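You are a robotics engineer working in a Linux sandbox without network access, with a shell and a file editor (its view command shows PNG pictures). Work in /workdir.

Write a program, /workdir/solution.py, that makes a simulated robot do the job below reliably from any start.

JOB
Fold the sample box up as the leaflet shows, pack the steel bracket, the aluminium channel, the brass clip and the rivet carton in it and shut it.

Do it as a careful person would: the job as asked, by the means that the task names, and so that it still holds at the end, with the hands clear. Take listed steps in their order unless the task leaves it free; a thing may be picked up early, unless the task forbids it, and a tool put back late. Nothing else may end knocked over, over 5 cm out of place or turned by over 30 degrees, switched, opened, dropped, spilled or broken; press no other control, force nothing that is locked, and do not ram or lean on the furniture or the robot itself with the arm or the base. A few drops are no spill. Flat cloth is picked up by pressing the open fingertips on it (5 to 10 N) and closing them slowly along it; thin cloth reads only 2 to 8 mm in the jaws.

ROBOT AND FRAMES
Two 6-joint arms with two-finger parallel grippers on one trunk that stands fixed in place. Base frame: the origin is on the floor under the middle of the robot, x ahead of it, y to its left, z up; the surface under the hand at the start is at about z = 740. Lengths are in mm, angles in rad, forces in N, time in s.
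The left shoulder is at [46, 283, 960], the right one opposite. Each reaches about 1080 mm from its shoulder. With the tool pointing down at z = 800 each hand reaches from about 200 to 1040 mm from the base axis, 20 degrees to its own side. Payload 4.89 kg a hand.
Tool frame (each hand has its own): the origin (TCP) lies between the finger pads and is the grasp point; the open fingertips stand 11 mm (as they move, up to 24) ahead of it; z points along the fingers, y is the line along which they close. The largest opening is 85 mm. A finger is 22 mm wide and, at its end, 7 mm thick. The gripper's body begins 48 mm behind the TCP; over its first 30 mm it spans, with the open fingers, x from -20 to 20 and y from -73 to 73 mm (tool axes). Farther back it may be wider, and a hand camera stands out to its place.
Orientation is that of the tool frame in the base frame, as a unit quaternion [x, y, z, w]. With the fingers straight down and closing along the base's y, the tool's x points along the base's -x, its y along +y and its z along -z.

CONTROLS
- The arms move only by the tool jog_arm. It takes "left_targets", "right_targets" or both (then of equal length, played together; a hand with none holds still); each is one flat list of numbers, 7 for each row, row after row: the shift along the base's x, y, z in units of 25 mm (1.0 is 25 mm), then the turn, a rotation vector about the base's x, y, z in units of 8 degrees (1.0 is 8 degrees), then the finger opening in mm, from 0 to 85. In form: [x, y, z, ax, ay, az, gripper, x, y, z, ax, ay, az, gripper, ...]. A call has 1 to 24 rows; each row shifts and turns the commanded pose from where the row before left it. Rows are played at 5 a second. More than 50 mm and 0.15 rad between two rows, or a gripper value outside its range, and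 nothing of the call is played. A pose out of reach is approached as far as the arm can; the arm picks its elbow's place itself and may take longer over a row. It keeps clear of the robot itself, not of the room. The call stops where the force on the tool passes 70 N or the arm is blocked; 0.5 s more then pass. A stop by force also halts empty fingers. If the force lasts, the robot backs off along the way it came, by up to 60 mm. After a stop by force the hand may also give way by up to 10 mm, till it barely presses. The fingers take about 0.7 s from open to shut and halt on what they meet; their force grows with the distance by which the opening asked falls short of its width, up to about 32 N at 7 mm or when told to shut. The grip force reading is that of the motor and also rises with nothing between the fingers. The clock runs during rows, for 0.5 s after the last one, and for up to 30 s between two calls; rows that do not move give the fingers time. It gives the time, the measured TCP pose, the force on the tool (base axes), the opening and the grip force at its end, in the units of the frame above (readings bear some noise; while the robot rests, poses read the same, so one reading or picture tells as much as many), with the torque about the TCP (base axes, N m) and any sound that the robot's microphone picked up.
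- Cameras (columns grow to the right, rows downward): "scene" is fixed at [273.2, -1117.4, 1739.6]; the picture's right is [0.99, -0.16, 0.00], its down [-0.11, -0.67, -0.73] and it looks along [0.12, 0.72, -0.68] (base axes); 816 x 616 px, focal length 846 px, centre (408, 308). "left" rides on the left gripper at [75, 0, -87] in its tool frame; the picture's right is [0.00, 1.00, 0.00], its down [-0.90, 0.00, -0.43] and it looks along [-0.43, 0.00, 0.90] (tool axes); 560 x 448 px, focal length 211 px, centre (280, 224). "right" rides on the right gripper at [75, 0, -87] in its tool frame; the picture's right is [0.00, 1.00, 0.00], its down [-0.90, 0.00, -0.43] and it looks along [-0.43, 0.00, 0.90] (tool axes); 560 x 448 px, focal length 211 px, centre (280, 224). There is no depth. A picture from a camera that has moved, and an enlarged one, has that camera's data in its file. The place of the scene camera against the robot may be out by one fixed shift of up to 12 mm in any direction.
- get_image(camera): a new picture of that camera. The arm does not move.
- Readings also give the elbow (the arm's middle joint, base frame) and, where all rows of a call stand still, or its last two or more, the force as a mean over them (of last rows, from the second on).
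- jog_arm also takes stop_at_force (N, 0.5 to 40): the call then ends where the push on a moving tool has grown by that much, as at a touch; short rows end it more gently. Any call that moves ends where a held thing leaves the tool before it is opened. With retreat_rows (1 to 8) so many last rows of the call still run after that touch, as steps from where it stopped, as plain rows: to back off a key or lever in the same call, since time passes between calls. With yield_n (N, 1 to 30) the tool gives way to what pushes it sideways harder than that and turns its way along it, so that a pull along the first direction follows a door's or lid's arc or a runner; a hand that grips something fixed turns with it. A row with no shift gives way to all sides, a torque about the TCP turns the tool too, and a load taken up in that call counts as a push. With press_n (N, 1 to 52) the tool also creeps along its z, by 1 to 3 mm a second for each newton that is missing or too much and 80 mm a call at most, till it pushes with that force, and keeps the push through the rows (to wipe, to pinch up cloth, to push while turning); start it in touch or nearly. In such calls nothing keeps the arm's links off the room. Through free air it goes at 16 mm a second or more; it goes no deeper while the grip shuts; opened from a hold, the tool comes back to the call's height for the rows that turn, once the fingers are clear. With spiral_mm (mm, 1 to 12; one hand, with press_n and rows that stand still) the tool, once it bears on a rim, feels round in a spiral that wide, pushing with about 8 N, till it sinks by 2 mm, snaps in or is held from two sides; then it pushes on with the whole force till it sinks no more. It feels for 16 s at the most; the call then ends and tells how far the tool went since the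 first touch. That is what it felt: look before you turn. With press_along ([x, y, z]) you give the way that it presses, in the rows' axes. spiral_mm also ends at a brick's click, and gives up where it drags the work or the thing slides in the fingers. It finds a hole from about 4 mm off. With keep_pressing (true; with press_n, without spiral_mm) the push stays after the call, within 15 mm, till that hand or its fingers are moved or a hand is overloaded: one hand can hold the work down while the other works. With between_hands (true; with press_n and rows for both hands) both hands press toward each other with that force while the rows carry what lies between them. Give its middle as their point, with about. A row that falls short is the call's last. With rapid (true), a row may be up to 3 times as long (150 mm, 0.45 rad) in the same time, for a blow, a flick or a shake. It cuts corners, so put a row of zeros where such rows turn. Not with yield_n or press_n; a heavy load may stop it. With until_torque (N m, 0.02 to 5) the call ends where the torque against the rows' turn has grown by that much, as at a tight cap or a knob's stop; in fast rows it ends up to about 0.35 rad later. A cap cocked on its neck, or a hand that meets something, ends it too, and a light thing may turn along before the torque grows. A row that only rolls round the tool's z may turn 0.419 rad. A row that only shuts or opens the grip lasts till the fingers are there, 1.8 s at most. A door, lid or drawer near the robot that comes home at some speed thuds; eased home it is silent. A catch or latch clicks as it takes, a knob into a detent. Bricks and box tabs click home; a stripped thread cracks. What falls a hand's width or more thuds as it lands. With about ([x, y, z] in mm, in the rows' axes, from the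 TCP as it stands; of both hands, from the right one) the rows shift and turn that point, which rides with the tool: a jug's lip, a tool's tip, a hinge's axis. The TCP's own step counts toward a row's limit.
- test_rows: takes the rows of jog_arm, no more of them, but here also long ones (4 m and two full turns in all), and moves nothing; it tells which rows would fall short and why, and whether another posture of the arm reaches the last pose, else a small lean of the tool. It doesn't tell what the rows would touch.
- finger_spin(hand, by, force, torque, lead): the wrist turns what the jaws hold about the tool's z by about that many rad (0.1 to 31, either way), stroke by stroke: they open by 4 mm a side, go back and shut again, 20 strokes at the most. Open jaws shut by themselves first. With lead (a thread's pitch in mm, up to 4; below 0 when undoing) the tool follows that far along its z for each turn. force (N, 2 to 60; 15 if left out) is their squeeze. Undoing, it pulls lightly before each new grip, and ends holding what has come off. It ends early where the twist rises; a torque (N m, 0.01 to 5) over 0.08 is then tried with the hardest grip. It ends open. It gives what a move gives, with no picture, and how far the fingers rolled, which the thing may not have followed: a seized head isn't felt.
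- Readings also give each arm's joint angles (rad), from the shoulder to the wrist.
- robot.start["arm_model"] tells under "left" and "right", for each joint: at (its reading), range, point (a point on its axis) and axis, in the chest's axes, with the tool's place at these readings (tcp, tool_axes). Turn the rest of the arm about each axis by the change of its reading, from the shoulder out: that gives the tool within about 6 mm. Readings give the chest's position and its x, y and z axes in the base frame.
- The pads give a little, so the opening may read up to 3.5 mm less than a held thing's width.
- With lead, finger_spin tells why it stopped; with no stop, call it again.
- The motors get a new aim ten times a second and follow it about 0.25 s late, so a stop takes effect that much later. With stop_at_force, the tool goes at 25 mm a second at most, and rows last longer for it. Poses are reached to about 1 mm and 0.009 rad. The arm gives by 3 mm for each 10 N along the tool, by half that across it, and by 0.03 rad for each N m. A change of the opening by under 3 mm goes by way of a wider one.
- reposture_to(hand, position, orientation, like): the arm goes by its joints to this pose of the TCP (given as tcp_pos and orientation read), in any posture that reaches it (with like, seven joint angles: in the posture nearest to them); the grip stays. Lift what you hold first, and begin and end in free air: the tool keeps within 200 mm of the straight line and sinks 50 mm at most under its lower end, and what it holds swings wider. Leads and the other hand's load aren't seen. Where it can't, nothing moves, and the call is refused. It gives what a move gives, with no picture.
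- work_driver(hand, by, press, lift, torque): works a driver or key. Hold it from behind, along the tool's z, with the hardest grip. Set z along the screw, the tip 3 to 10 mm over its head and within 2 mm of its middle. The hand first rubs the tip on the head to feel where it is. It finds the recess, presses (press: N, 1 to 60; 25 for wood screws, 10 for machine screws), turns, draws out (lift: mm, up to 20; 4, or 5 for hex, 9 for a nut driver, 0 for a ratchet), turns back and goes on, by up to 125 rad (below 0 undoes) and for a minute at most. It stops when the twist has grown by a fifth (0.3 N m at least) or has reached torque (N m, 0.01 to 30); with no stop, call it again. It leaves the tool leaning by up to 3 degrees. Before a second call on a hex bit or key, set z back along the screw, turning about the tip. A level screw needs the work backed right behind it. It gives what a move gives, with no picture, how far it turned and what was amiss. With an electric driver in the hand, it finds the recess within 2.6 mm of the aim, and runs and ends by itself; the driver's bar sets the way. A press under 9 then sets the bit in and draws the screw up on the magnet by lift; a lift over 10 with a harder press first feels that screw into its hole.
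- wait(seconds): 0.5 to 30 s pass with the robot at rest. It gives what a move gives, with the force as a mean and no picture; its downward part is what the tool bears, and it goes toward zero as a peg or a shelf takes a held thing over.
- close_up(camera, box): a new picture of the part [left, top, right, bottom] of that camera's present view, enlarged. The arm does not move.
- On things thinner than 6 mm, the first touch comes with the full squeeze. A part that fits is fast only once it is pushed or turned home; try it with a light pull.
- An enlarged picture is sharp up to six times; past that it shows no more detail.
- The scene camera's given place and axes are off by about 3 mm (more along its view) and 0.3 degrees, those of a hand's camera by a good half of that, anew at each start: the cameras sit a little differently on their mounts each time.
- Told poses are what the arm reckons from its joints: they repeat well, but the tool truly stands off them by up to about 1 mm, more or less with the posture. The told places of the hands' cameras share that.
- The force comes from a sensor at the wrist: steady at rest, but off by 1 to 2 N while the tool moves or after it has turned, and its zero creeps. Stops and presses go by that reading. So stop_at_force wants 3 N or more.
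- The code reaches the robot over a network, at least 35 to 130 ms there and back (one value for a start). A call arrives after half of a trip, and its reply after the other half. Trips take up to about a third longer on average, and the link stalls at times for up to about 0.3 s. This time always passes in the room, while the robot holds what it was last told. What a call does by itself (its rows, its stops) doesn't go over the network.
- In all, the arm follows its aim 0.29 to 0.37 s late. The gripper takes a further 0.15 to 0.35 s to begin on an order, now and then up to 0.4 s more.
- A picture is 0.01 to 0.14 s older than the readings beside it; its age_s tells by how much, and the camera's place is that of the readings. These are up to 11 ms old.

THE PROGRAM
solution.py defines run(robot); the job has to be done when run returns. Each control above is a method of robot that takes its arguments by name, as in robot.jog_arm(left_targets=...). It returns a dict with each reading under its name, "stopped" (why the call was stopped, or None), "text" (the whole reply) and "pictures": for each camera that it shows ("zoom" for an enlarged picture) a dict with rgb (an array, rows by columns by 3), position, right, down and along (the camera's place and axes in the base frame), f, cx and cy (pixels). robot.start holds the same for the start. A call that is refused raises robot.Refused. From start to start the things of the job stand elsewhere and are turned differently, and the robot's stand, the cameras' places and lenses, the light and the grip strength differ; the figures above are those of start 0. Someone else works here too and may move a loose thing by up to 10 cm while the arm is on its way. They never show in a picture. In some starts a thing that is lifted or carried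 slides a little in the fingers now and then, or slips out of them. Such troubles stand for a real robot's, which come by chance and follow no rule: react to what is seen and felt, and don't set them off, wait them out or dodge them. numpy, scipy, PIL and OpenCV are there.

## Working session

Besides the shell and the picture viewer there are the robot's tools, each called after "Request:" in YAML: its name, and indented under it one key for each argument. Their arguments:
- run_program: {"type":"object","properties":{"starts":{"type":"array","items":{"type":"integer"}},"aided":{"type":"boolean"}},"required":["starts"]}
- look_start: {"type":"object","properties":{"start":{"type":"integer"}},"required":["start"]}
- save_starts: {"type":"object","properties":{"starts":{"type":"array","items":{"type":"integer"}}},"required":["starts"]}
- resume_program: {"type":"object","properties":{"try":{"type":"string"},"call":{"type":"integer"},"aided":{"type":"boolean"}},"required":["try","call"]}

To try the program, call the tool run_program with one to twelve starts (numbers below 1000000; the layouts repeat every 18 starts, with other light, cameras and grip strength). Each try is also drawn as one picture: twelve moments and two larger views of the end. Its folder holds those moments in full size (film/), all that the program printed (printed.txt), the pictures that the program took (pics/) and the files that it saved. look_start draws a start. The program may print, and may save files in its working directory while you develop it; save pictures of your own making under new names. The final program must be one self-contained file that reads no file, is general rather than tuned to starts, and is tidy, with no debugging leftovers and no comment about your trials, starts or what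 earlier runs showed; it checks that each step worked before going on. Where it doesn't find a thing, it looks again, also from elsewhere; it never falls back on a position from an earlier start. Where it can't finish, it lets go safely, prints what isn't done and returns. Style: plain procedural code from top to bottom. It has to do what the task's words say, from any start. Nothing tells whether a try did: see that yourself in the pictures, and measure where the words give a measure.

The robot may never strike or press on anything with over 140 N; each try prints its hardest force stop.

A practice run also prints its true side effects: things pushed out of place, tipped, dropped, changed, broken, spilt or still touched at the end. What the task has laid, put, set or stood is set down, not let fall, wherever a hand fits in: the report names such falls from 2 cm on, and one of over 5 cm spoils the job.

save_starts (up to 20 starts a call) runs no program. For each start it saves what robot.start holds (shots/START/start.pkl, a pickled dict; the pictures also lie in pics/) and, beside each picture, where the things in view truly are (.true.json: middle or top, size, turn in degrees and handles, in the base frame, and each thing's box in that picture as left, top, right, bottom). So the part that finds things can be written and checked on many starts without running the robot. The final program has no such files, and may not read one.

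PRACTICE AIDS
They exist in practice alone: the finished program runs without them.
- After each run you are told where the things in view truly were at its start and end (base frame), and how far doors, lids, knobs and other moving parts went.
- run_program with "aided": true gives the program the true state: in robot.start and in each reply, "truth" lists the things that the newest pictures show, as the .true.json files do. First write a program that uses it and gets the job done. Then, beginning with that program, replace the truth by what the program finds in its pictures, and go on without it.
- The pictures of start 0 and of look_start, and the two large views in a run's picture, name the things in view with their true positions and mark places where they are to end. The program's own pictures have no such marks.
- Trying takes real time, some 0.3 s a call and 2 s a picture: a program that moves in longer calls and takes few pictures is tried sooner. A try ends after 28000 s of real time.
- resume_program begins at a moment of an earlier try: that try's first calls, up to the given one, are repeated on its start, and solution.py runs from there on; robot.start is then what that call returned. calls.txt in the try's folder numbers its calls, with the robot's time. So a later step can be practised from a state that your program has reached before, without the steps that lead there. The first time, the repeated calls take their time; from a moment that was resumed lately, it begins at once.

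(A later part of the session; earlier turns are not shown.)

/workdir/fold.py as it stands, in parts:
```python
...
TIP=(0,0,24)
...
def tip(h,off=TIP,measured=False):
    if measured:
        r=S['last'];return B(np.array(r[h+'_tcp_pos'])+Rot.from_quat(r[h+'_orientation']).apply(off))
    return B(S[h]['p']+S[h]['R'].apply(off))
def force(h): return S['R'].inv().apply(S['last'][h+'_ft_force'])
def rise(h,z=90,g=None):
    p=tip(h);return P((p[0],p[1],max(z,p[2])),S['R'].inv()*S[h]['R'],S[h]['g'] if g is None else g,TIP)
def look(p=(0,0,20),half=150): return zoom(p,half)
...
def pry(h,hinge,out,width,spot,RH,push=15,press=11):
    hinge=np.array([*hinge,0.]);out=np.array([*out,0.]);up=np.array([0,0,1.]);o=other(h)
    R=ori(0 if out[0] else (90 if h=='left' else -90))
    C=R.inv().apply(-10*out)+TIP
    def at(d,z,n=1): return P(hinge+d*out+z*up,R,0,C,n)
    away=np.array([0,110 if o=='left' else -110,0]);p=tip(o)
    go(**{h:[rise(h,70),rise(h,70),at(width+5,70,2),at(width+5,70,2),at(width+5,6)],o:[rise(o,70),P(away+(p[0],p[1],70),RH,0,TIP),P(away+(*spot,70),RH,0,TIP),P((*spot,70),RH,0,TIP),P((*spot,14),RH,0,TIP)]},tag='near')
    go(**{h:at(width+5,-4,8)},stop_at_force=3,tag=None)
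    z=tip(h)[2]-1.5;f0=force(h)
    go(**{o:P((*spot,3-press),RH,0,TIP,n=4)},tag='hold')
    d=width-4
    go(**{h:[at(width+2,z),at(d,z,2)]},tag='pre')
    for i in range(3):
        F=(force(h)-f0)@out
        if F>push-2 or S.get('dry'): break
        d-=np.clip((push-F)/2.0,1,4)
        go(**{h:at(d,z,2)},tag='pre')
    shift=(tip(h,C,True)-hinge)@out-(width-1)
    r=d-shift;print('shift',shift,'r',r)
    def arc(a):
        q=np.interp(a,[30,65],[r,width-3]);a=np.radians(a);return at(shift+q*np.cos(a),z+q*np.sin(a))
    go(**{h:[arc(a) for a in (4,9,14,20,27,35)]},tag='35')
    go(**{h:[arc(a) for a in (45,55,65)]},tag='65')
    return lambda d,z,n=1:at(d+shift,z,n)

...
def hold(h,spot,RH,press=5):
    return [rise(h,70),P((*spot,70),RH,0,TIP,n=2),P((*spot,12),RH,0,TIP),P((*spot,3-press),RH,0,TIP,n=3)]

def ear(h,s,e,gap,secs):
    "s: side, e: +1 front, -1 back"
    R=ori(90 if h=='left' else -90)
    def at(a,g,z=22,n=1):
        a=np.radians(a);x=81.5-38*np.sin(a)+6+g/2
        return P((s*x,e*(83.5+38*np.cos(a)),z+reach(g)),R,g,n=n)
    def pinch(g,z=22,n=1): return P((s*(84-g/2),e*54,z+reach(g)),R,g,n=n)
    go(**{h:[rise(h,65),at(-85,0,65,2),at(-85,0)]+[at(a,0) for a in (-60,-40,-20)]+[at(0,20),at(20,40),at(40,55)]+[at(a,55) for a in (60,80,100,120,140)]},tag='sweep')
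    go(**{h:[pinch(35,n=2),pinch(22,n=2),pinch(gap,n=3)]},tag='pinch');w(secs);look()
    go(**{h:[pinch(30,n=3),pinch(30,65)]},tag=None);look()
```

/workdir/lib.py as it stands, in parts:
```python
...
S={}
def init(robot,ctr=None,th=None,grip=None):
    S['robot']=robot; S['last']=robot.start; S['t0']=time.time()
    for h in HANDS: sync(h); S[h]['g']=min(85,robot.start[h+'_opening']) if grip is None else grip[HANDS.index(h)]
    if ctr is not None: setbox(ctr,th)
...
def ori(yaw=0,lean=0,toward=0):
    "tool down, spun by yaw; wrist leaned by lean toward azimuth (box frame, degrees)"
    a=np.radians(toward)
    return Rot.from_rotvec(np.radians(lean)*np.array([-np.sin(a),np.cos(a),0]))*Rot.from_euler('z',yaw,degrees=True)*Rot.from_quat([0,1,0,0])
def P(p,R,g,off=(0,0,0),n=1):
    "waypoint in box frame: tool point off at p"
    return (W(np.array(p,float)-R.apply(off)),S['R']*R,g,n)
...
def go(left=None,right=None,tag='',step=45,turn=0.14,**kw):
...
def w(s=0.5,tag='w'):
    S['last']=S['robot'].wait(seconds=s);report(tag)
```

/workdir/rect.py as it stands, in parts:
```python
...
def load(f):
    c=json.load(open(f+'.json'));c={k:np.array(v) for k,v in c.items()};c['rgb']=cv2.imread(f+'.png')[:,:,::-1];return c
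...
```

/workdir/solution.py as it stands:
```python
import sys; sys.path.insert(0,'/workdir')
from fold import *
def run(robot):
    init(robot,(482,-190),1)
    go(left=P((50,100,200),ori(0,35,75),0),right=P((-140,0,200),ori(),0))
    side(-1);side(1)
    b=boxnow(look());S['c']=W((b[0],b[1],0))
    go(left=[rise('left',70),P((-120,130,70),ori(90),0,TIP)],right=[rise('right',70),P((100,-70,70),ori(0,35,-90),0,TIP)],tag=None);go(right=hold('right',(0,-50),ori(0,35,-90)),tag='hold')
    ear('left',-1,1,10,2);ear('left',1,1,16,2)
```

```bash
cd /workdir && cat dry.py && cat rect.py && cat mont.py && cat v.sh && ls runs
```

```text
"Kinematic stand-in for the robot: reports clearances and joint limits along the rows."
import numpy as np,pickle,json,sys,inspect
from scipy.spatial.transform import Rotation as Rot
from scipy.spatial.distance import cdist
J=[0,1,3,4,5,6]
def rod(a,t):
    K=np.array([[0,-a[2],a[1]],[a[2],0,-a[0]],[-a[1],a[0],0]]);return np.eye(3)+np.sin(t)*K+(1-np.cos(t))*K@K
def fk(m,q):
    R=np.eye(3);t=np.array([0,0,960.]);pts=[];ax=[]
    for j,a in zip(J,q):
        p=np.array(m['point'][j]);v=np.array(m['axis'][j]);v=v/np.linalg.norm(v)
        pts.append(R@p+t);ax.append(R@v);Q=rod(v,a-m['at'][j]);t=R@(p-Q@p)+t;R=R@Q
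    return R@m['tcp']+t,R@np.array(m['tool_axes']).T,np.array(pts),np.array(ax)
def ik(m,q,p,R):
    q=q.copy();rg=np.array(m['range'])[J]
    for i in range(25):
        P,Q,pts,ax=fk(m,q);e=np.r_[(p-P)/300,Rot.from_matrix(R@Q.T).as_rotvec()]
        if np.abs(e).max()<5e-4: break
        Jm=np.vstack([np.cross(ax,P-pts).T/300,ax.T])
        q=np.clip(q+np.clip(Jm.T@np.linalg.solve(Jm@Jm.T+1e-4*np.eye(6),e),-.3,.3),rg[:,0],rg[:,1])
    return q,np.abs(e).max()*300
def seg(a,b,r): return [(*(a+(b-a)*t),r) for t in np.linspace(0,1,max(2,int(np.linalg.norm(b-a)/(r*.6))+1))]
def spheres(m,q,g):
    P,R,pts,ax=fk(m,q);u=lambda v:v/np.linalg.norm(v)
    e2=pts[2]+ax[1]*((pts[1]-pts[2])@ax[1]);w=P-242*R[:,2]
    A=seg(pts[1],e2,58)+seg(e2,pts[2],58)+seg(pts[2],pts[3],42)+seg(pts[3]-15*u(pts[4]-pts[3]),pts[4],43)+seg(pts[4]-18*u(w-pts[4]),w,43)+seg(w-18*R[:,2],P-105*R[:,2],40)
    z=np.interp(g,[0,20,40,60,85],[24,23.7,22,18.7,11.5]);H=[];a=np.array
    for s in (1,-1):
        for x in (-5,5): H+=seg(a([x,s*(g/2+4),z-6]),a([x,s*(g/2+7),z-36]),6.5)
        H+=seg(a([0,s*(g/2+13),z-50]),a([0,s*(47+g*.1),-74-g*.12]),18)+seg(a([0,s*(g/2+10),z-48]),a([0,s*12,-80]),19)
        H+=[(s*80,0,-98,25)]+seg(a([s*35,0,-110]),a([s*70,0,-100]),10)
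    H+=[(0,0,-80,32)]
    H=a(H);H[:,:3]=H[:,:3]@R.T+P
    return np.vstack([a(A),H]),len(A)
LEAF={4:((915,-160),-100),7:((812,-250),-86)}
def things(s):
    d={}
    for c in ['scene','left','right']:
        for t in json.load(open(f'/workdir/shots/{s}/pics/000_{c}.true.json'))['things']: d[t['name']]=t
    return d
class Fake:
    Refused=RuntimeError
    def __init__(s,n,warn=20):
        s.start=pickle.load(open(f'/workdir/shots/{n}/start.pkl','rb'));s.r=dict(s.start);s.m=s.start['arm_model'];s.T=things(n);s.warn=warn
        s.r['truth']=[s.T['sample box']];s.r['text']=''
        s.q={h:np.array(s.m[h]['at'])[J] for h in s.m};s.calls=0;s.log=[]
        c,y=(s.T['box leaflet']['centre'][:2],s.T['box leaflet']['yaw']) if 'box leaflet' in s.T else LEAF[n]
        y=np.radians(y);u=np.array([np.cos(y),np.sin(y),0]);v=np.array([-np.sin(y),np.cos(y),0])
        s.leaf=np.array([np.array([*c,740])+a*u+(-96+b*135)*v+[0,0,265*b] for a in np.linspace(-210,210,29) for b in np.linspace(0,1,20)])
    def jog_arm(s,left_targets=None,right_targets=None,**kw):
        s.calls+=1;T={h:np.reshape(v,(-1,7)) for h,v in (('left',left_targets),('right',right_targets)) if v is not None}
        n=len(next(iter(T.values())));assert n<=24;r=s.r=dict(s.r);r['stopped']=None
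        w=dict(arms=999,leaf=999,table=999,plate=999,reach=999,wrist=999)
        for i in range(n):
            for h,v in T.items():
                assert np.linalg.norm(v[i,:3])*25<=50 and np.radians(np.linalg.norm(v[i,3:6])*8)<=.42
                p=r[h+'_tcp_pos']=np.array(r[h+'_tcp_pos'])+v[i,:3]*25
                R=Rot.from_rotvec(np.radians(v[i,3:6]*8))*Rot.from_quat(r[h+'_orientation']);r[h+'_orientation']=R.as_quat();r[h+'_opening']=v[i,6]
                s.q[h],e=ik(s.m[h],s.q[h],p,R.as_matrix())
                w['reach']=min(w['reach'],-e if e>1 else np.degrees(s.q[h][2]));w['wrist']=min(w['wrist'],np.degrees(abs(np.sin(s.q[h][4]))))
            (A,na),(B,nb)=[spheres(s.m[h],s.q[h],r[h+'_opening']) for h in ('left','right')]
            w['arms']=min(w['arms'],(cdist(A[:,:3],B[:,:3])-A[:,3:]-B[:,3]).min());C=np.vstack([A,B])
            w['leaf']=min(w['leaf'],(cdist(C[:,:3],s.leaf)-C[:,3:]).min());D=C[C[:,3]>7]
            w['table']=min(w['table'],(D[:,2]-D[:,3]-740).min()+10)
            w['plate']=min(w['plate'],(np.hypot(np.maximum(0,C[:,0]-165),np.maximum(0,C[:,2]-798))-C[:,3]).min())
        r['t']+=n*.2+.6
        bad={k:round(float(v)) for k,v in w.items() if v<s.warn}
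        if bad: s.log.append((bad,'<'.join(f'{f.function}:{f.lineno}' for f in inspect.stack()[2:6] if f.function not in('<module>','main'))))
        return r
    def wait(s,seconds): s.r['t']+=seconds;s.r['stopped']=None;return s.r
    def close_up(s,**k): return s.r
    def get_image(s,**k): return s.r
if __name__=='__main__':
    import runpy,io,contextlib
    for n in sys.argv[1:]:
        F=Fake(int(n))
        with contextlib.redirect_stdout(io.StringIO()):
            import lib;lib.S['dry']=True
            runpy.run_path('/workdir/solution.py')['run'](F)
        print(n,'t',round(F.r['t']),'calls',F.calls)
        for l in F.log: print('  ',*l)
import json,numpy as np,cv2,sys
def load(f):
    c=json.load(open(f+'.json'));c={k:np.array(v) for k,v in c.items()};c['rgb']=cv2.imread(f+'.png')[:,:,::-1];return c
def proj(c,P):
    d=P-c['position'];z=d@c['along'];return np.stack([c['cx']+c['f']*(d@c['right'])/z,c['cy']+c['f']*(d@c['down'])/z],-1)
def rect(c,ctr,th,xr,yr,z,s):
    Y,X=np.meshgrid(np.arange(yr[0],yr[1],1/s),np.arange(xr[0],xr[1],1/s))
    P=np.stack([ctr[0]+X*np.cos(th)-Y*np.sin(th),ctr[1]+X*np.sin(th)+Y*np.cos(th),X*0+z],-1)
    uv=(proj(c,P)-0.5).astype(np.float32)
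    return cv2.remap(np.ascontiguousarray(c['rgb']),uv[...,0],uv[...,1],cv2.INTER_CUBIC)
import sys
from PIL import Image
out=sys.argv[1]; n=int(sys.argv[2]); sc=float(sys.argv[3]); fs=sys.argv[4:]
ims=[Image.open(f).convert('RGB') for f in fs]
w=max(i.width for i in ims);h=max(i.height for i in ims)
W=Image.new('RGB',(w*n,h*((len(ims)+n-1)//n)))
for i,m in enumerate(ims): W.paste(m,(w*(i%n),h*(i//n)))
W.resize((int(W.width*sc),int(W.height*sc)),Image.LANCZOS).save(out)
#!/bin/bash
# usage: v.sh cols scale [pattern]
d=$(ls -d runs/* | tail -1); python3 mont.py pics/a.png $1 $2 $(ls $d/pics/*.png | grep -v 000_ | grep -E "${3:-.}")
002_start2
003_start2
004_start10
005_start10
006_start10
007_start10
008_start10
009_start10
010_start10
011_start10
012_start10
013_start10
014_start10
015_start10
016_start10
017_start17
```

Request:
run_program:
  starts: [17]
  aided: true

```text
start 17: the program crashed; ended at 11 s after 6 calls; force stops 1, the hardest at 70 N; side effects: sample box is still touched; picture: runs/018_start17/film.png
truly, at the start (base frame, mm): sample box middle [482.0, -190.0, 741.0], turned -179.0 degrees; steel bracket middle [505.0, 73.0, 749.0], turned -89.0 degrees; sample box inside top [482.0, -192.0, 743.0], turned -179.0 degrees; aluminium channel middle [327.0, 33.0, 749.0], turned 9.0 degrees; brass clip middle [500.0, 164.0, 749.0], turned -98.0 degrees; rivet carton middle [412.0, 135.0, 749.0], turned 113.0 degrees; sample box left lid wing middle [581.0, -408.0, 741.0], turned to 0.0 degrees (shut 90.0, open 0.0); sample box left back ear middle [589.0, -299.0, 741.0], turned to 0.0 degrees (shut 90.0, open 0.0); sample box lid middle [485.0, -406.0, 741.0], turned to 0.0 degrees (shut 90.0, open 0.0); sample box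 back wall middle [483.0, -301.0, 741.0], turned to -0.0 degrees (shut 90.0, open 0.0); sample box lid flap middle [486.0, -507.0, 741.0], turned to 0.0 degrees (shut 90.0, open 0.0); sample box left side middle [588.0, -189.0, 741.0], turned to 0.0 degrees (shut 90.0, open 0.0); sample box right lid wing middle [389.0, -411.0, 741.0], turned to 0.0 degrees (shut 90.0, open 0.0); sample box right back ear middle [378.0, -302.0, 741.0], turned to 0.0 degrees (shut 90.0, open 0.0); box leaflet middle [837.0, -92.0, 873.0], turned -89.0 degrees; sample box inner wall middle [480.0, -25.0, 741.0], turned to 0.0 degrees (shut 90.0, open 0.0)
truly, at the end (base frame, mm): sample box middle [483.0, -190.0, 741.0], turned -179.0 degrees; steel bracket middle [505.0, 73.0, 749.0], turned -89.0 degrees; sample box inside top [483.0, -192.0, 743.0], turned -179.0 degrees; aluminium channel middle [327.0, 33.0, 749.0], turned 9.0 degrees; brass clip middle [500.0, 164.0, 749.0], turned -98.0 degrees; rivet carton middle [412.0, 135.0, 749.0], turned 113.0 degrees; sample box right side middle [377.0, -192.0, 741.0], turned to -0.0 degrees (shut 90.0, open 0.0); sample box left side middle [588.0, -189.0, 742.0], turned to 0.1 degrees (shut 90.0, open 0.0); sample box front wall middle [481.0, -79.0, 742.0], turned to 0.0 degrees (shut 90.0, open 0.0); sample box left front ear middle [587.0, -76.0, 742.0], turned to 0.0 degrees (shut 90.0, open 0.0); sample box right back ear middle [379.0, -302.0, 742.0], turned to 0.0 degrees (shut 90.0, open 0.0); sample box right front ear middle [375.0, -79.0, 742.0], turned to 0.0 degrees (shut 90.0, open 0.0); sample box left back ear middle [589.0, -299.0, 742.0], turned to 0.1 degrees (shut 90.0, open 0.0); sample box wall top middle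 [481.0, -52.0, 742.0], turned to -0.0 degrees (shut 90.0, open 0.0); sample box back wall middle [484.0, -301.0, 742.0], turned to 0.0 degrees (shut 90.0, open 0.0); sample box inner wall middle [480.0, -25.0, 742.0], turned to -0.0 degrees (shut 90.0, open 0.0)
truly, parts that move: sample box left lid wing turns from 90 (shut) to 0 (open) degrees: 0 at the start, 0 to 0 on the way, 0 at the end; sample box left back ear turns from 90 (shut) to 0 (open) degrees: 0 at the start, 0 to 0.1 on the way, 0.1 at the end; sample box lid turns from 90 (shut) to 0 (open) degrees: 0 at the start, 0 to 0 on the way, 0 at the end; sample box back wall turns from 90 (shut) to 0 (open) degrees: -0 at the start, -0 to 0.1 on the way, 0 at the end; sample box lid flap turns from 90 (shut) to 0 (open) degrees: 0 at the start, 0 to 0 on the way, 0 at the end; sample box left side turns from 90 (shut) to 0 (open) degrees: 0 at the start, 0 to 0.1 on the way, 0.1 at the end; sample box right lid wing turns from 90 (shut) to 0 (open) degrees: 0 at the start, 0 to 0 on the way, 0 at the end; sample box right back ear turns from 90 (shut) to 0 (open) degrees: 0 at the start, 0 to 0 on the way, 0 at the end
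 t3/2 l p(50.4,100.4,200.0) e(0.4,0.4,0.0) a0.1 F(-0.6,0.6,0.8) g0.0 r p(-140.6,-0.5,200.1) e(-0.6,-0.5,0.1) a0.2 F(-0.4,-0.9,0.1) g0.0
near t6/4 l p(53.8,13.1,33.7) e(0.3,-0.2,0.0) a0.1 F(-0.4,0.3,1.4) g0.0 r p(-145.3,0.1,31.0) e(-0.3,0.1,1.0) a0.2 F(-0.3,-0.6,0.7) g0.0
   ! stopped in row 8 (right hand): touch
hold t10/8 l p(53.7,14.0,23.4) e(0.1,0.7,11.7) a1.2 F(-7.4,4.1,27.6) g0.0
   ! stops so far: 1, the hardest at 70 N | stopped in row 3 (right hand): the force on the tool passed its limit at 70 N (the readings are from after the stop); the commanded pose is now the measured one
pre t11/9 r p(-139.7,0.0,24.1) e(-3.7,0.0,1.6) a0.2 F(-1.0,0.0,-0.3) g0.0
   T  box(1.0,-0.0,1.0) yaw-179.0 tilt0;
Traceback (most recent call last):
  File "solution.py", line 6, in run
    side(-1);side(1)
    ~~~~^^^^
  File "/workdir/fold.py", line 47, in side
    at=pry('right',(s*81.5,0),(s,0),48.5,(-s*50,0),ori(0,35,90+s*15))
  File "/workdir/fold.py", line 25, in pry
    go(**{h:[at(width+2,z),at(d,z,2)]},tag='pre')
    ~~^^^^^^^^^^^^^^^^^^^^^^^^^^^^^^^^^^^^^^^^^^^
  File "/workdir/lib.py", line 49, in go
    if r['stopped'] and 'stop_at_force' not in kw: zoom();raise RuntimeError('stopped')
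                                                          ^^^^^^^^^^^^^^^^^^^^^^^^^^^^^
RuntimeError: stopped
```

```bash
cd /workdir && cat runs/018_start17/calls.txt | cut -c1-400; ls runs/018_start17 runs/018_start17/pics runs/018_start17/film; cat runs/017_start17/printed.txt | head -20
```

```text
1 2.7 s jog_arm
2 6.0 s jog_arm
3 8.1 s jog_arm
4 9.6 s jog_arm
5 10.8 s jog_arm
6 10.9 s close_up
runs/018_start17:
calls.txt
film
film.png
pics
printed.txt
solution.py

runs/018_start17/film:
00_0s.png
01_0s.png
02_0s.png
03_6s.png
04_6s.png
05_6s.png
06_6s.png
07_6s.png
08_6s.png
09_11s.png
10_11s.png
11_11s.png

runs/018_start17/pics:
000_left.json
000_left.png
000_right.json
000_right.png
000_scene.json
000_scene.png
007_zoom.json
007_zoom.png
 t2/3 l p(50.4,100.4,199.7) e(0.4,0.4,-0.3) a0.2 F(0.1,0.1,0.6) g0.0 r p(-140.6,-0.2,200.0) e(-0.6,-0.2,0.0) a0.2 F(-0.0,-0.7,0.5) g0.0
near t4/5 l p(54.3,13.8,33.9) e(0.8,0.5,0.2) a0.1 F(-0.5,0.0,2.0) g0.0 r p(-145.3,-0.2,30.5) e(-0.3,-0.2,0.5) a0.3 F(-0.7,-1.0,0.4) g0.0
   ! stopped in row 8 (right hand): touch
hold t8/10 l p(54.2,13.9,23.4) e(0.6,0.6,11.7) a0.9 F(-7.0,4.5,27.1) g0.0
pre t9/13 r p(-138.9,-0.1,24.0) e(-2.9,-0.1,1.6) a0.6 F(-8.0,-1.0,4.6) g0.0
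pre t10/16 r p(-137.5,0.3,24.1) e(-5.4,0.3,1.7) a0.9 F(-15.0,-0.6,7.7) g0.0
shift -1.146656055096173 r 41.80657158627937
35 t12/20 r p(-130.2,-0.2,45.2) e(-5.2,-0.2,-1.5) a1.1 F(-12.9,-0.6,-1.3) g0.0
65 t14/23 r p(-112.8,-0.2,65.3) e(-3.2,-0.2,1.7) a0.7 F(-10.6,-2.2,7.5) g0.0
crease t16/28 r p(-59.0,0.2,44.9) e(-3.0,0.2,8.6) a0.4 F(-14.2,-2.3,25.3) g0.0
w t24/42 l p(58.7,13.3,23.5) e(5.2,-0.0,11.8) a1.5 F(6.3,0.1,22.7) g0.0 r p(-56.0,-0.0,39.4) e(-0.0,-0.0,3.1) a0.4 F(-3.1,-0.6,9.4) g0.0
   T  box(5.0,-0.1,1.0) yaw-179.0 tilt0; right side=158; left side=1; right back ear=-68; right front ear=-68;
   T  box(5.0,-0.1,1.0) yaw-179.0 tilt0; right side=93; left side=1; right back ear=-38; right front ear=-38;
   ! stops so far: 1, the hardest at 81 N | stopped in row 7 (left hand): the force on the tool passed its limit at 81 N (the readings are from after the stop) (hand on the other arm); the commanded pose is now the measured one
near t28/51 l p(28.2,18.7,88.8) e(81.8,5.4,55.1) a13.8 F(-0.2,-0.3,-6.2) g0.0 r p(-20.5,2.1,93.7) e(-165.5,2.1,63.7) a3.1 F(-0.4,0.8,6.3) g0.0
   ! stops so far: 1, the hardest at 81 N | stopped in row 1 (right hand): the force on the tool changed by as much as was asked (hand on the other arm); the commanded pose now lies on the row's line, as far along as the tool got
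   ! stops so far: 2, the hardest at 81 N | stopped in row 4 (left hand): the force on the tool passed its limit at 79 N (the readings are from after the stop) (hand on the other arm); the commanded pose is now the measured one
hold t30/54 l p(-13.2,15.8,48.6) e(40.3,2.5,36.9) a9.2 F(1.5,0.1,1.9) g0.0
   ! stops so far: 3, the hardest at 100 N | stopped in row 3 (left hand): the force on the tool passed its limit at 100 N (the readings are from after the stop) (hand on the other arm); the commanded pose is now the measured one
pre t31/56 r p(-16.7,4.1,73.8) e(-152.7,4.1,-18.5) a8.0 F(-3.0,0.4,0.4) g0.0
```

View /workdir/runs/018_start17/film.png

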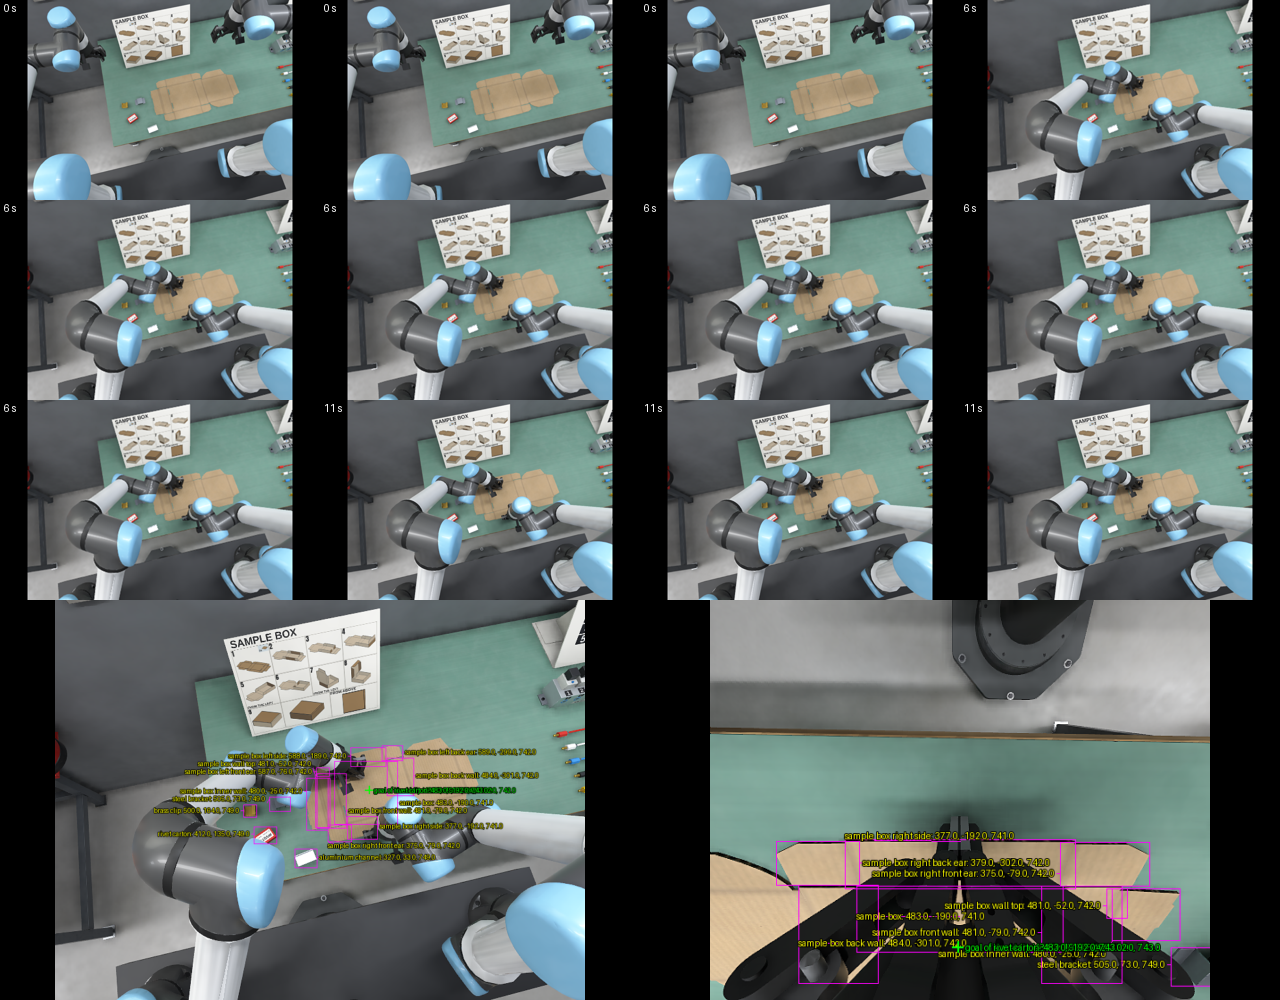

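```bash
cd /workdir && python3 - <<'E'
s=open('fold.py').read()
old=s[s.index("    go(**{o:P((*spot,3-press),RH,0,TIP,n=4)},tag='hold')"):s.index("    shift=(tip(h,C,True)")]
new='''    for attempt in range(3):
        try:
            go(**{o:P((*spot,3-press),RH,0,TIP,n=4),h:at(width+2,z)},tag='hold')
            d=width-4
            go(**{h:at(d,z,4)},tag='pre')
            for i in range(3):
                F=(force(h)-f0)@out
                if F>push-2 or S.get('dry'): break
                d-=np.clip((push-F)/2.0,1,4)
                go(**{h:at(d,z,2)},tag='pre')
            break
        except RuntimeError: go(**{h:at(width+5,z+2,2)},tag='back')
'''
s=s.replace(old,new)
open('fold.py','w').write(s)
E
```

```text
(no output)
```

Request:
run_program:
  starts: [17]
  aided: true

```text
start 17: the program ran to its end; ended at 79 s after 39 calls; force stops 0; side effects: sample box is still touched; picture: runs/019_start17/film.png
truly, at the start (base frame, mm): sample box middle [482.0, -190.0, 741.0], turned -179.0 degrees; steel bracket middle [505.0, 73.0, 749.0], turned -89.0 degrees; sample box inside top [482.0, -192.0, 743.0], turned -179.0 degrees; aluminium channel middle [327.0, 33.0, 749.0], turned 9.0 degrees; brass clip middle [500.0, 164.0, 749.0], turned -98.0 degrees; rivet carton middle [412.0, 135.0, 749.0], turned 113.0 degrees; sample box left lid wing middle [581.0, -408.0, 741.0], turned to 0.0 degrees (shut 90.0, open 0.0); sample box left back ear middle [589.0, -299.0, 741.0], turned to 0.0 degrees (shut 90.0, open 0.0); sample box lid middle [485.0, -406.0, 741.0], turned to 0.0 degrees (shut 90.0, open 0.0); sample box back wall middle [483.0, -301.0, 741.0], turned to -0.0 degrees (shut 90.0, open 0.0); sample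 box lid flap middle [486.0, -507.0, 741.0], turned to 0.0 degrees (shut 90.0, open 0.0); sample box left side middle [588.0, -189.0, 741.0], turned to 0.0 degrees (shut 90.0, open 0.0); sample box right lid wing middle [389.0, -411.0, 741.0], turned to 0.0 degrees (shut 90.0, open 0.0); sample box right back ear middle [378.0, -302.0, 741.0], turned to 0.0 degrees (shut 90.0, open 0.0); box leaflet middle [837.0, -92.0, 873.0], turned -89.0 degrees; sample box inner wall middle [480.0, -25.0, 741.0], turned to 0.0 degrees (shut 90.0, open 0.0)
truly, at the end (base frame, mm): sample box middle [488.0, -210.0, 741.0], turned -178.0 degrees; steel bracket middle [505.0, 73.0, 749.0], turned -89.0 degrees; sample box inside top [488.0, -211.0, 743.0], turned -178.0 degrees; aluminium channel middle [327.0, 33.0, 749.0], turned 9.0 degrees; brass clip middle [500.0, 164.0, 749.0], turned -98.0 degrees; rivet carton middle [412.0, 135.0, 749.0], turned 113.0 degrees; sample box left front ear middle [536.0, -122.0, 765.0], turned to 84.3 degrees (shut 90.0, open 0.0); sample box back wall middle [492.0, -320.0, 742.0], turned to 0.2 degrees (shut 90.0, open 0.0); sample box right side middle [403.0, -213.0, 765.0], turned to 81.7 degrees (shut 90.0, open 0.0); sample box left side middle [568.0, -207.0, 766.0], turned to 91.8 degrees (shut 90.0, open 0.0); sample box right back ear middle [391.0, -318.0, 763.0], turned to -36.1 degrees (shut 90.0, open 0.0); sample box front wall middle [484.0, -99.0, 742.0], turned to 0.1 degrees (shut 90.0, open 0.0); sample box left back ear middle [589.0, -311.0, 766.0], turned to -37.7 degrees (shut 90.0, open 0.0); sample box wall top middle [483.0, -72.0, 742.0], turned to 0.8 degrees (shut 90.0, open 0.0); sample box right front ear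 middle [429.0, -133.0, 769.0], turned to 98.5 degrees (shut 90.0, open 0.0); sample box inner wall middle [482.0, -45.0, 743.0], turned to 0.8 degrees (shut 90.0, open 0.0)
truly, parts that move: sample box left lid wing turns from 90 (shut) to 0 (open) degrees: 0 at the start, 0 to 0 on the way, 0 at the end; sample box left back ear turns from 90 (shut) to 0 (open) degrees: 0 at the start, -69.1 to 0.1 on the way, -37.7 at the end; sample box lid turns from 90 (shut) to 0 (open) degrees: 0 at the start, -0.3 to 0 on the way, -0.2 at the end; sample box back wall turns from 90 (shut) to 0 (open) degrees: -0 at the start, -0 to 0.3 on the way, 0.2 at the end; sample box lid flap turns from 90 (shut) to 0 (open) degrees: 0 at the start, 0 to 0 on the way, 0 at the end; sample box left side turns from 90 (shut) to 0 (open) degrees: 0 at the start, 0 to 157.9 on the way, 91.8 at the end; sample box right lid wing turns from 90 (shut) to 0 (open) degrees: 0 at the start, 0 to 0 on the way, 0 at the end; sample box right back ear turns from 90 (shut) to 0 (open) degrees: 0 at the start, -68.9 to 0.1 on the way, -36.1 at the end
.2) g0.0 r p(145.1,-0.6,29.8) e(0.1,-0.6,-0.2) a0.2 F(-0.1,-0.3,-0.7) g0.0
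   ! stopped in row 7 (right hand): touch
hold t35/41 l p(-54.0,13.5,23.6) e(-0.4,0.2,11.9) a0.9 F(-4.1,3.4,26.7) g0.0 r p(142.4,0.1,23.9) e(0.4,0.1,1.2) a0.3 F(3.8,-0.6,4.0) g0.0
pre t37/43 r p(141.0,-0.6,24.3) e(5.0,-0.6,1.6) a0.9 F(15.9,-0.2,0.9) g0.0
shift 2.3973770000516765 r 42.10262299994832
35 t38/46 r p(133.2,-0.4,49.1) e(4.4,-0.4,2.0) a0.8 F(13.4,-2.1,1.6) g0.0
65 t40/48 r p(115.1,-0.3,65.7) e(2.0,-0.3,1.8) a0.4 F(7.0,-1.1,3.7) g0.0
crease t42/51 r p(64.0,0.2,46.9) e(4.5,0.2,10.6) a0.5 F(8.0,-0.8,22.1) g0.0
w t51/60 l p(-55.2,13.1,23.5) e(-1.6,-0.2,11.8) a1.2 F(-6.6,1.7,26.8) g0.0 r p(59.9,0.3,40.2) e(0.4,0.3,3.9) a0.1 F(3.3,-1.2,9.8) g0.0
   T  box(1.0,-1.0,1.0) yaw-179.0 tilt0; right side=92; left side=158; left front ear=-69; left back ear=-69; right front ear=-38; right back ear=-38;
   T  box(1.0,-1.0,1.0) yaw-179.0 tilt0; right side=92; left side=93; right front ear=-38; left back ear=-38; left front ear=-38; right back ear=-38;
   T  box(1.0,-1.0,1.0) yaw-179.0 tilt0; right side=92; left side=93; right front ear=-38; left back ear=-38; left front ear=-38; right back ear=-38;
hold t59/72 r p(-0.1,-64.3,23.4) e(-0.1,-0.5,5.7) a0.8 F(-7.3,1.0,21.0) g0.0
sweep t62/77 l p(-90.7,53.6,42.2) e(-0.1,-0.8,0.7) a0.2 F(2.3,2.8,2.3) g54.8
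pinch t64/80 l p(-76.9,53.6,47.4) e(2.1,-0.4,1.5) a0.5 F(7.2,3.0,2.7) g10.8
w t67/82 l p(-77.1,53.8,47.4) e(1.9,-0.2,1.5) a0.5 F(7.4,3.3,3.1) g10.8 r p(0.8,-65.9,23.5) e(0.8,-2.2,5.8) a0.6 F(-5.4,-4.4,21.6) g0.0
   T  box(7.7,-19.1,1.0) yaw180.0 tilt0; right front ear=172; right side=81; left side=93; right back ear=-36; left back ear=-38; wall top=1; inner wall=1;
   T  box(7.7,-19.1,1.0) yaw180.0 tilt0; right front ear=101; right side=82; left side=93; right back ear=-36; left back ear=-38; wall top=1; inner wall=1;
sweep t73/91 l p(90.3,53.9,41.9) e(-0.3,-0.5,0.4) a0.2 F(1.4,3.1,1.7) g54.8
pinch t75/94 l p(76.0,55.1,47.0) e(-0.0,1.1,1.2) a0.2 F(4.0,6.5,2.8) g17.2
w t77/97 l p(76.1,55.1,46.9) e(0.1,1.1,1.1) a0.2 F(3.6,6.6,2.8) g17.2 r p(-0.8,-65.9,23.5) e(-0.8,-2.1,5.8) a0.6 F(-9.6,-4.2,22.6) g0.0
   T  box(4.7,-19.1,1.0) yaw-178.0 tilt0; left front ear=148; left side=94; right side=82; wall top=1; right back ear=-36; left back ear=-38; inner wall=1; right front ear=99;
   T  box(4.7,-19.1,1.0) yaw-178.0 tilt0; left front ear=84; right side=82; left side=92; right back ear=-36; left back ear=-38; wall top=1; right front ear=98; inner wall=1;
```

```bash
cd /workdir && ./v.sh 3 0.55 && cat runs/019_start17/calls.txt | tr '\n' ';'
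```

```text
1 2.7 s jog_arm;2 6.0 s jog_arm;3 8.1 s jog_arm;4 9.6 s jog_arm;5 11.1 s jog_arm;6 12.1 s jog_arm;7 14.0 s jog_arm;8 15.2 s jog_arm;9 17.5 s jog_arm;10 26.1 s wait;11 26.1 s close_up;12 27.8 s jog_arm;13 27.9 s close_up;14 31.7 s jog_arm;15 33.7 s jog_arm;16 35.2 s jog_arm;17 36.7 s jog_arm;18 38.5 s jog_arm;19 39.8 s jog_arm;20 42.0 s jog_arm;21 50.6 s wait;22 50.7 s close_up;23 52.5 s jog_arm;24 52.5 s close_up;25 52.6 s close_up;26 56.1 s jog_arm;27 58.6 s jog_arm;28 62.2 s jog_arm;29 64.3 s jog_arm;30 66.8 s wait;31 66.9 s close_up;32 68.4 s jog_arm;33 68.4 s close_up;34 72.7 s jog_arm;35 74.8 s jog_arm;36 77.3 s wait;37 77.4 s close_up;38 79.0 s jog_arm;39 79.1 s close_up;
```

View /workdir/pics/a.png

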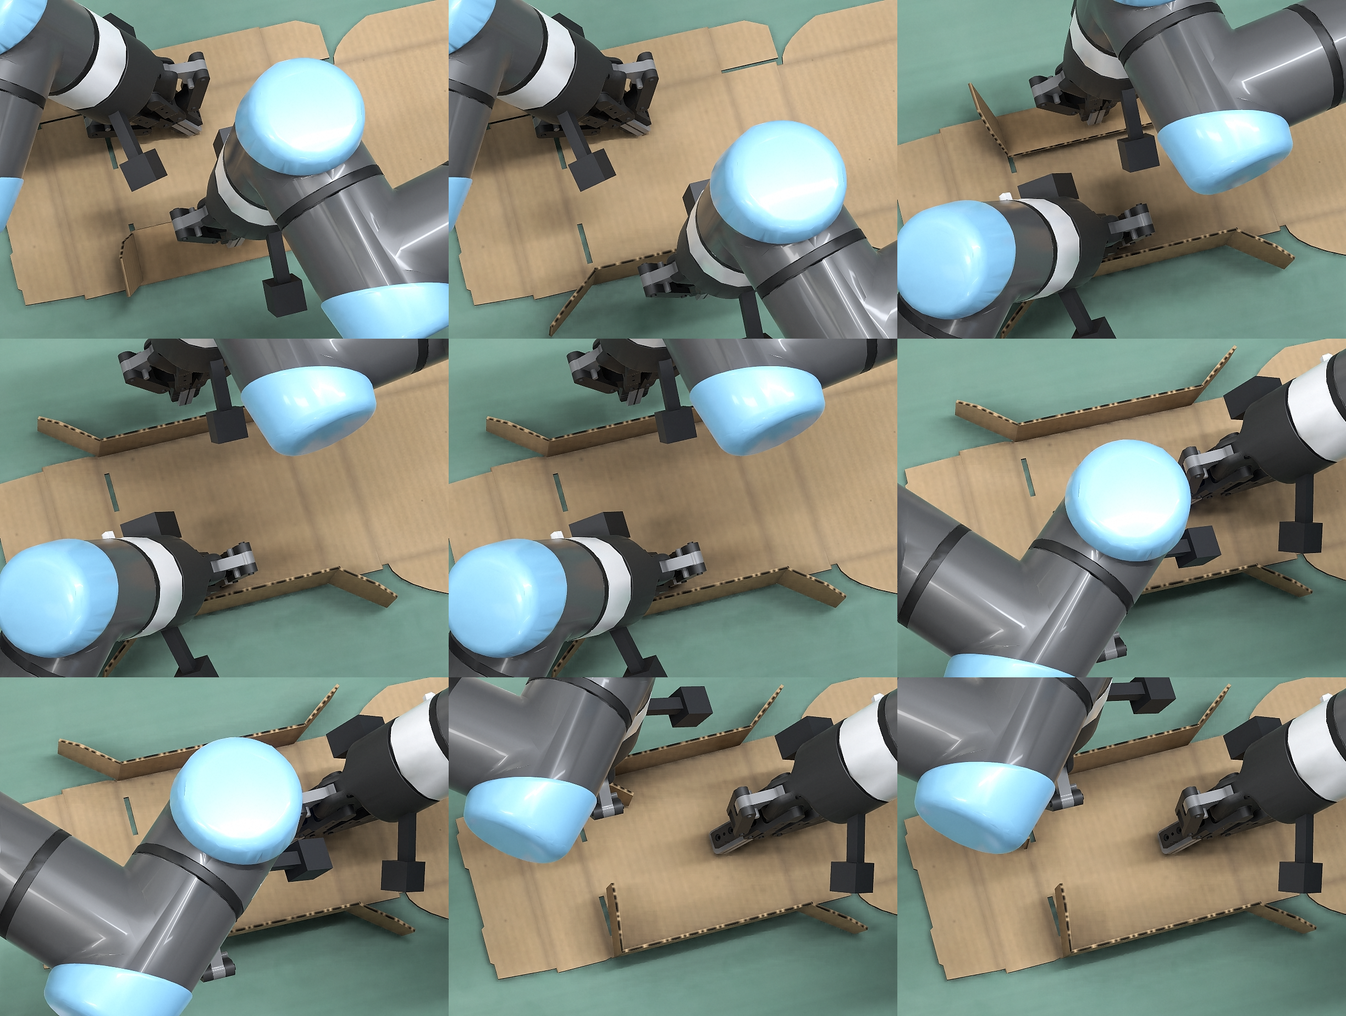

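```bash
cd /workdir && python3 - <<'E'
s=open('fold.py').read()
s=s[:s.index("    go(**{h:[rise(h,65),at(-85,0,65,2)")]
s+='''    go(**{h:[rise(h,65),at(-80,55,65,3),at(-80,55)]+[at(a,55) for a in range(-60,141,20)]},tag='sweep')
    go(**{h:[pinch(40,n=2),pinch(28,n=2),pinch(20,n=2),pinch(gap,n=3)]},tag='pinch');w(secs);look()
    go(**{h:[pinch(22,n=3),pinch(30,n=2),pinch(30,65)]},tag=None);look()
'''
s+='''
def front():
    at=pry('left',(0,86.6),(0,1),101.4,(0,-40),ori(0,35,-90),push=8,press=7)
    look((0,80,20))
    def arc(a,r=95,z=0): a=np.radians(a);return at(r*np.cos(a)+1.5*np.sin(a),z+1.5+r*np.sin(a)-1.5*np.cos(a))
    go(left=[arc(78),arc(90,88)],tag='90');look((0,80,20))
    go(left=[arc(a,38,48) for a in (105,120,135)],tag='135');look((0,80,20))
    go(left=[arc(a,34,48) for a in (150,165,175)],tag='175');look((0,80,20))
'''
open('fold.py','w').write(s)
E
cat > solution.py <<'E'
import sys; sys.path.insert(0,'/workdir')
from fold import *
import pickle
def run(robot):
    init(robot,(483,-191),1,(0,0));S['cam']=pickle.load(open('/workdir/shots/17/start.pkl','rb'))['pictures']['scene']
    go(right=hold('right',(0,-50),ori(0,35,-90)),tag='hold')
    ear('left',-1,1,12,1);ear('left',1,1,12,1)
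    front()
E
python3 dry.py 17
```

```text
17 t 39 calls 17
```

Request:
resume_program:
  try: "019_start17"
  call: 26
  aided: true

```text
start 17: the program crashed; ended at 76 s after 10 calls; force stops 0; side effects: sample box is still touched; sample box left side is still touched; sample box left front ear is still touched; picture: runs/020_start17/film.png
truly, at the start (base frame, mm): sample box middle [482.0, -190.0, 741.0], turned -179.0 degrees; steel bracket middle [505.0, 73.0, 749.0], turned -89.0 degrees; sample box inside top [482.0, -192.0, 743.0], turned -179.0 degrees; aluminium channel middle [327.0, 33.0, 749.0], turned 9.0 degrees; brass clip middle [500.0, 164.0, 749.0], turned -98.0 degrees; rivet carton middle [412.0, 135.0, 749.0], turned 113.0 degrees; sample box left lid wing middle [581.0, -408.0, 741.0], turned to 0.0 degrees (shut 90.0, open 0.0); sample box left back ear middle [589.0, -299.0, 741.0], turned to 0.0 degrees (shut 90.0, open 0.0); sample box lid middle [485.0, -406.0, 741.0], turned to 0.0 degrees (shut 90.0, open 0.0); sample box back wall middle [483.0, -301.0, 741.0], turned to -0.0 degrees (shut 90.0, open 0.0); sample box lid flap middle [486.0, -507.0, 741.0], turned to 0.0 degrees (shut 90.0, open 0.0); sample box left side middle [588.0, -189.0, 741.0], turned to 0.0 degrees (shut 90.0, open 0.0); sample box right lid wing middle [389.0, -411.0, 741.0], turned to 0.0 degrees (shut 90.0, open 0.0); sample box right back ear middle [378.0, -302.0, 741.0], turned to 0.0 degrees (shut 90.0, open 0.0); box leaflet middle [837.0, -92.0, 873.0], turned -89.0 degrees; sample box inner wall middle [480.0, -25.0, 741.0], turned to 0.0 degrees (shut 90.0, open 0.0)
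truly, at the end (base frame, mm): sample box middle [488.0, -208.0, 741.0], turned -178.0 degrees; steel bracket middle [505.0, 73.0, 749.0], turned -89.0 degrees; sample box inside top [488.0, -210.0, 743.0], turned -178.0 degrees; aluminium channel middle [327.0, 33.0, 749.0], turned 9.0 degrees; brass clip middle [500.0, 164.0, 749.0], turned -98.0 degrees; rivet carton middle [412.0, 135.0, 749.0], turned 113.0 degrees; sample box left front ear middle [556.0, -150.0, 765.0], turned to 160.8 degrees (shut 90.0, open 0.0); sample box back wall middle [492.0, -319.0, 742.0], turned to 0.1 degrees (shut 90.0, open 0.0); sample box left side middle [568.0, -205.0, 766.0], turned to 92.1 degrees (shut 90.0, open 0.0); sample box right side middle [403.0, -212.0, 765.0], turned to 81.9 degrees (shut 90.0, open 0.0); sample box front wall middle [483.0, -97.0, 742.0], turned to 0.3 degrees (shut 90.0, open 0.0); sample box right back ear middle [391.0, -317.0, 763.0], turned to -37.1 degrees (shut 90.0, open 0.0); sample box wall top middle [482.0, -70.0, 742.0], turned to 0.9 degrees (shut 90.0, open 0.0); sample box left back ear middle [588.0, -309.0, 766.0], turned to -34.1 degrees (shut 90.0, open 0.0); sample box inner wall middle [481.0, -43.0, 743.0], turned to 0.9 degrees (shut 90.0, open 0.0); sample box right front ear middle [428.0, -130.0, 769.0], turned to 96.0 degrees (shut 90.0, open 0.0)
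truly, parts that move: sample box left lid wing turns from 90 (shut) to 0 (open) degrees: 0 at the start, 0 to 0 on the way, 0 at the end; sample box left back ear turns from 90 (shut) to 0 (open) degrees: 0 at the start, -69.1 to 0.1 on the way, -34.1 at the end; sample box lid turns from 90 (shut) to 0 (open) degrees: 0 at the start, -0.2 to 0 on the way, -0.2 at the end; sample box back wall turns from 90 (shut) to 0 (open) degrees: -0 at the start, -0 to 0.2 on the way, 0.1 at the end; sample box lid flap turns from 90 (shut) to 0 (open) degrees: 0 at the start, 0 to 0 on the way, 0 at the end; sample box left side turns from 90 (shut) to 0 (open) degrees: 0 at the start, 0 to 157.9 on the way, 92.1 at the end; sample box right lid wing turns from 90 (shut) to 0 (open) degrees: 0 at the start, 0 to 0 on the way, 0 at the end; sample box right back ear turns from 90 (shut) to 0 (open) degrees: 0 at the start, -68.9 to 0.1 on the way, -37.1 at the end
hold t59/2 r p(-0.7,-64.1,23.7) e(-0.7,-0.3,6.0) a0.3 F(-6.5,1.2,19.6) g0.0
sweep t62/7 l p(-89.9,53.7,42.3) e(0.7,-0.7,0.8) a0.3 F(2.5,3.0,2.1) g55.2
pinch t65/10 l p(-76.4,54.2,46.3) e(1.6,0.2,0.5) a0.3 F(5.1,2.3,1.4) g12.4
w t66/12 l p(-76.6,54.3,46.3) e(1.4,0.3,0.5) a0.3 F(4.9,2.4,1.5) g12.0 r p(1.2,-66.1,23.5) e(1.2,-2.4,5.8) a0.2 F(-2.9,-5.5,20.5) g0.0
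   T  box(8.7,-18.2,1.0) yaw180.0 tilt0; right front ear=172; right side=82; left side=93; right back ear=-37; left back ear=-38; wall top=1; inner wall=1;
   T  box(8.7,-18.2,1.0) yaw180.0 tilt0; right front ear=98; right side=82; left side=93; right back ear=-37; left back ear=-38; wall top=1; inner wall=1;
sweep t73/23 l p(91.8,54.2,41.7) e(1.2,-0.2,0.2) a0.1 F(1.4,3.2,1.9) g55.2
   ! stopped in row 9 (left hand): the held thing left the tool; the commanded pose is now the measured one
pinch t76/26 l p(78.6,53.7,45.5) e(0.6,-0.3,-0.3) a0.2 F(2.0,2.1,1.7) g12.4
   T  box(4.7,-17.1,1.0) yaw-178.0 tilt0; left front ear=161; left side=92; right side=82; right back ear=-37; wall top=1; left back ear=-34; inner wall=1; right front ear=96;
Traceback (most recent call last):
  File "solution.py", line 7, in run
    ear('left',-1,1,12,1);ear('left',1,1,12,1)
                          ~~~^^^^^^^^^^^^^^^^^
  File "/workdir/fold.py", line 65, in ear
    go(**{h:[pinch(40,n=2),pinch(28,n=2),pinch(20,n=2),pinch(gap,n=3)]},tag='pinch');w(secs);look()
    ~~^^^^^^^^^^^^^^^^^^^^^^^^^^^^^^^^^^^^^^^^^^^^^^^^^^^^^^^^^^^^^^^^^^^^^^^^^^^^^^
  File "/workdir/lib.py", line 49, in go
    if r['stopped'] and 'stop_at_force' not in kw: zoom();raise RuntimeError('stopped')
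                                                          ^^^^^^^^^^^^^^^^^^^^^^^^^^^^^
RuntimeError: stopped
```

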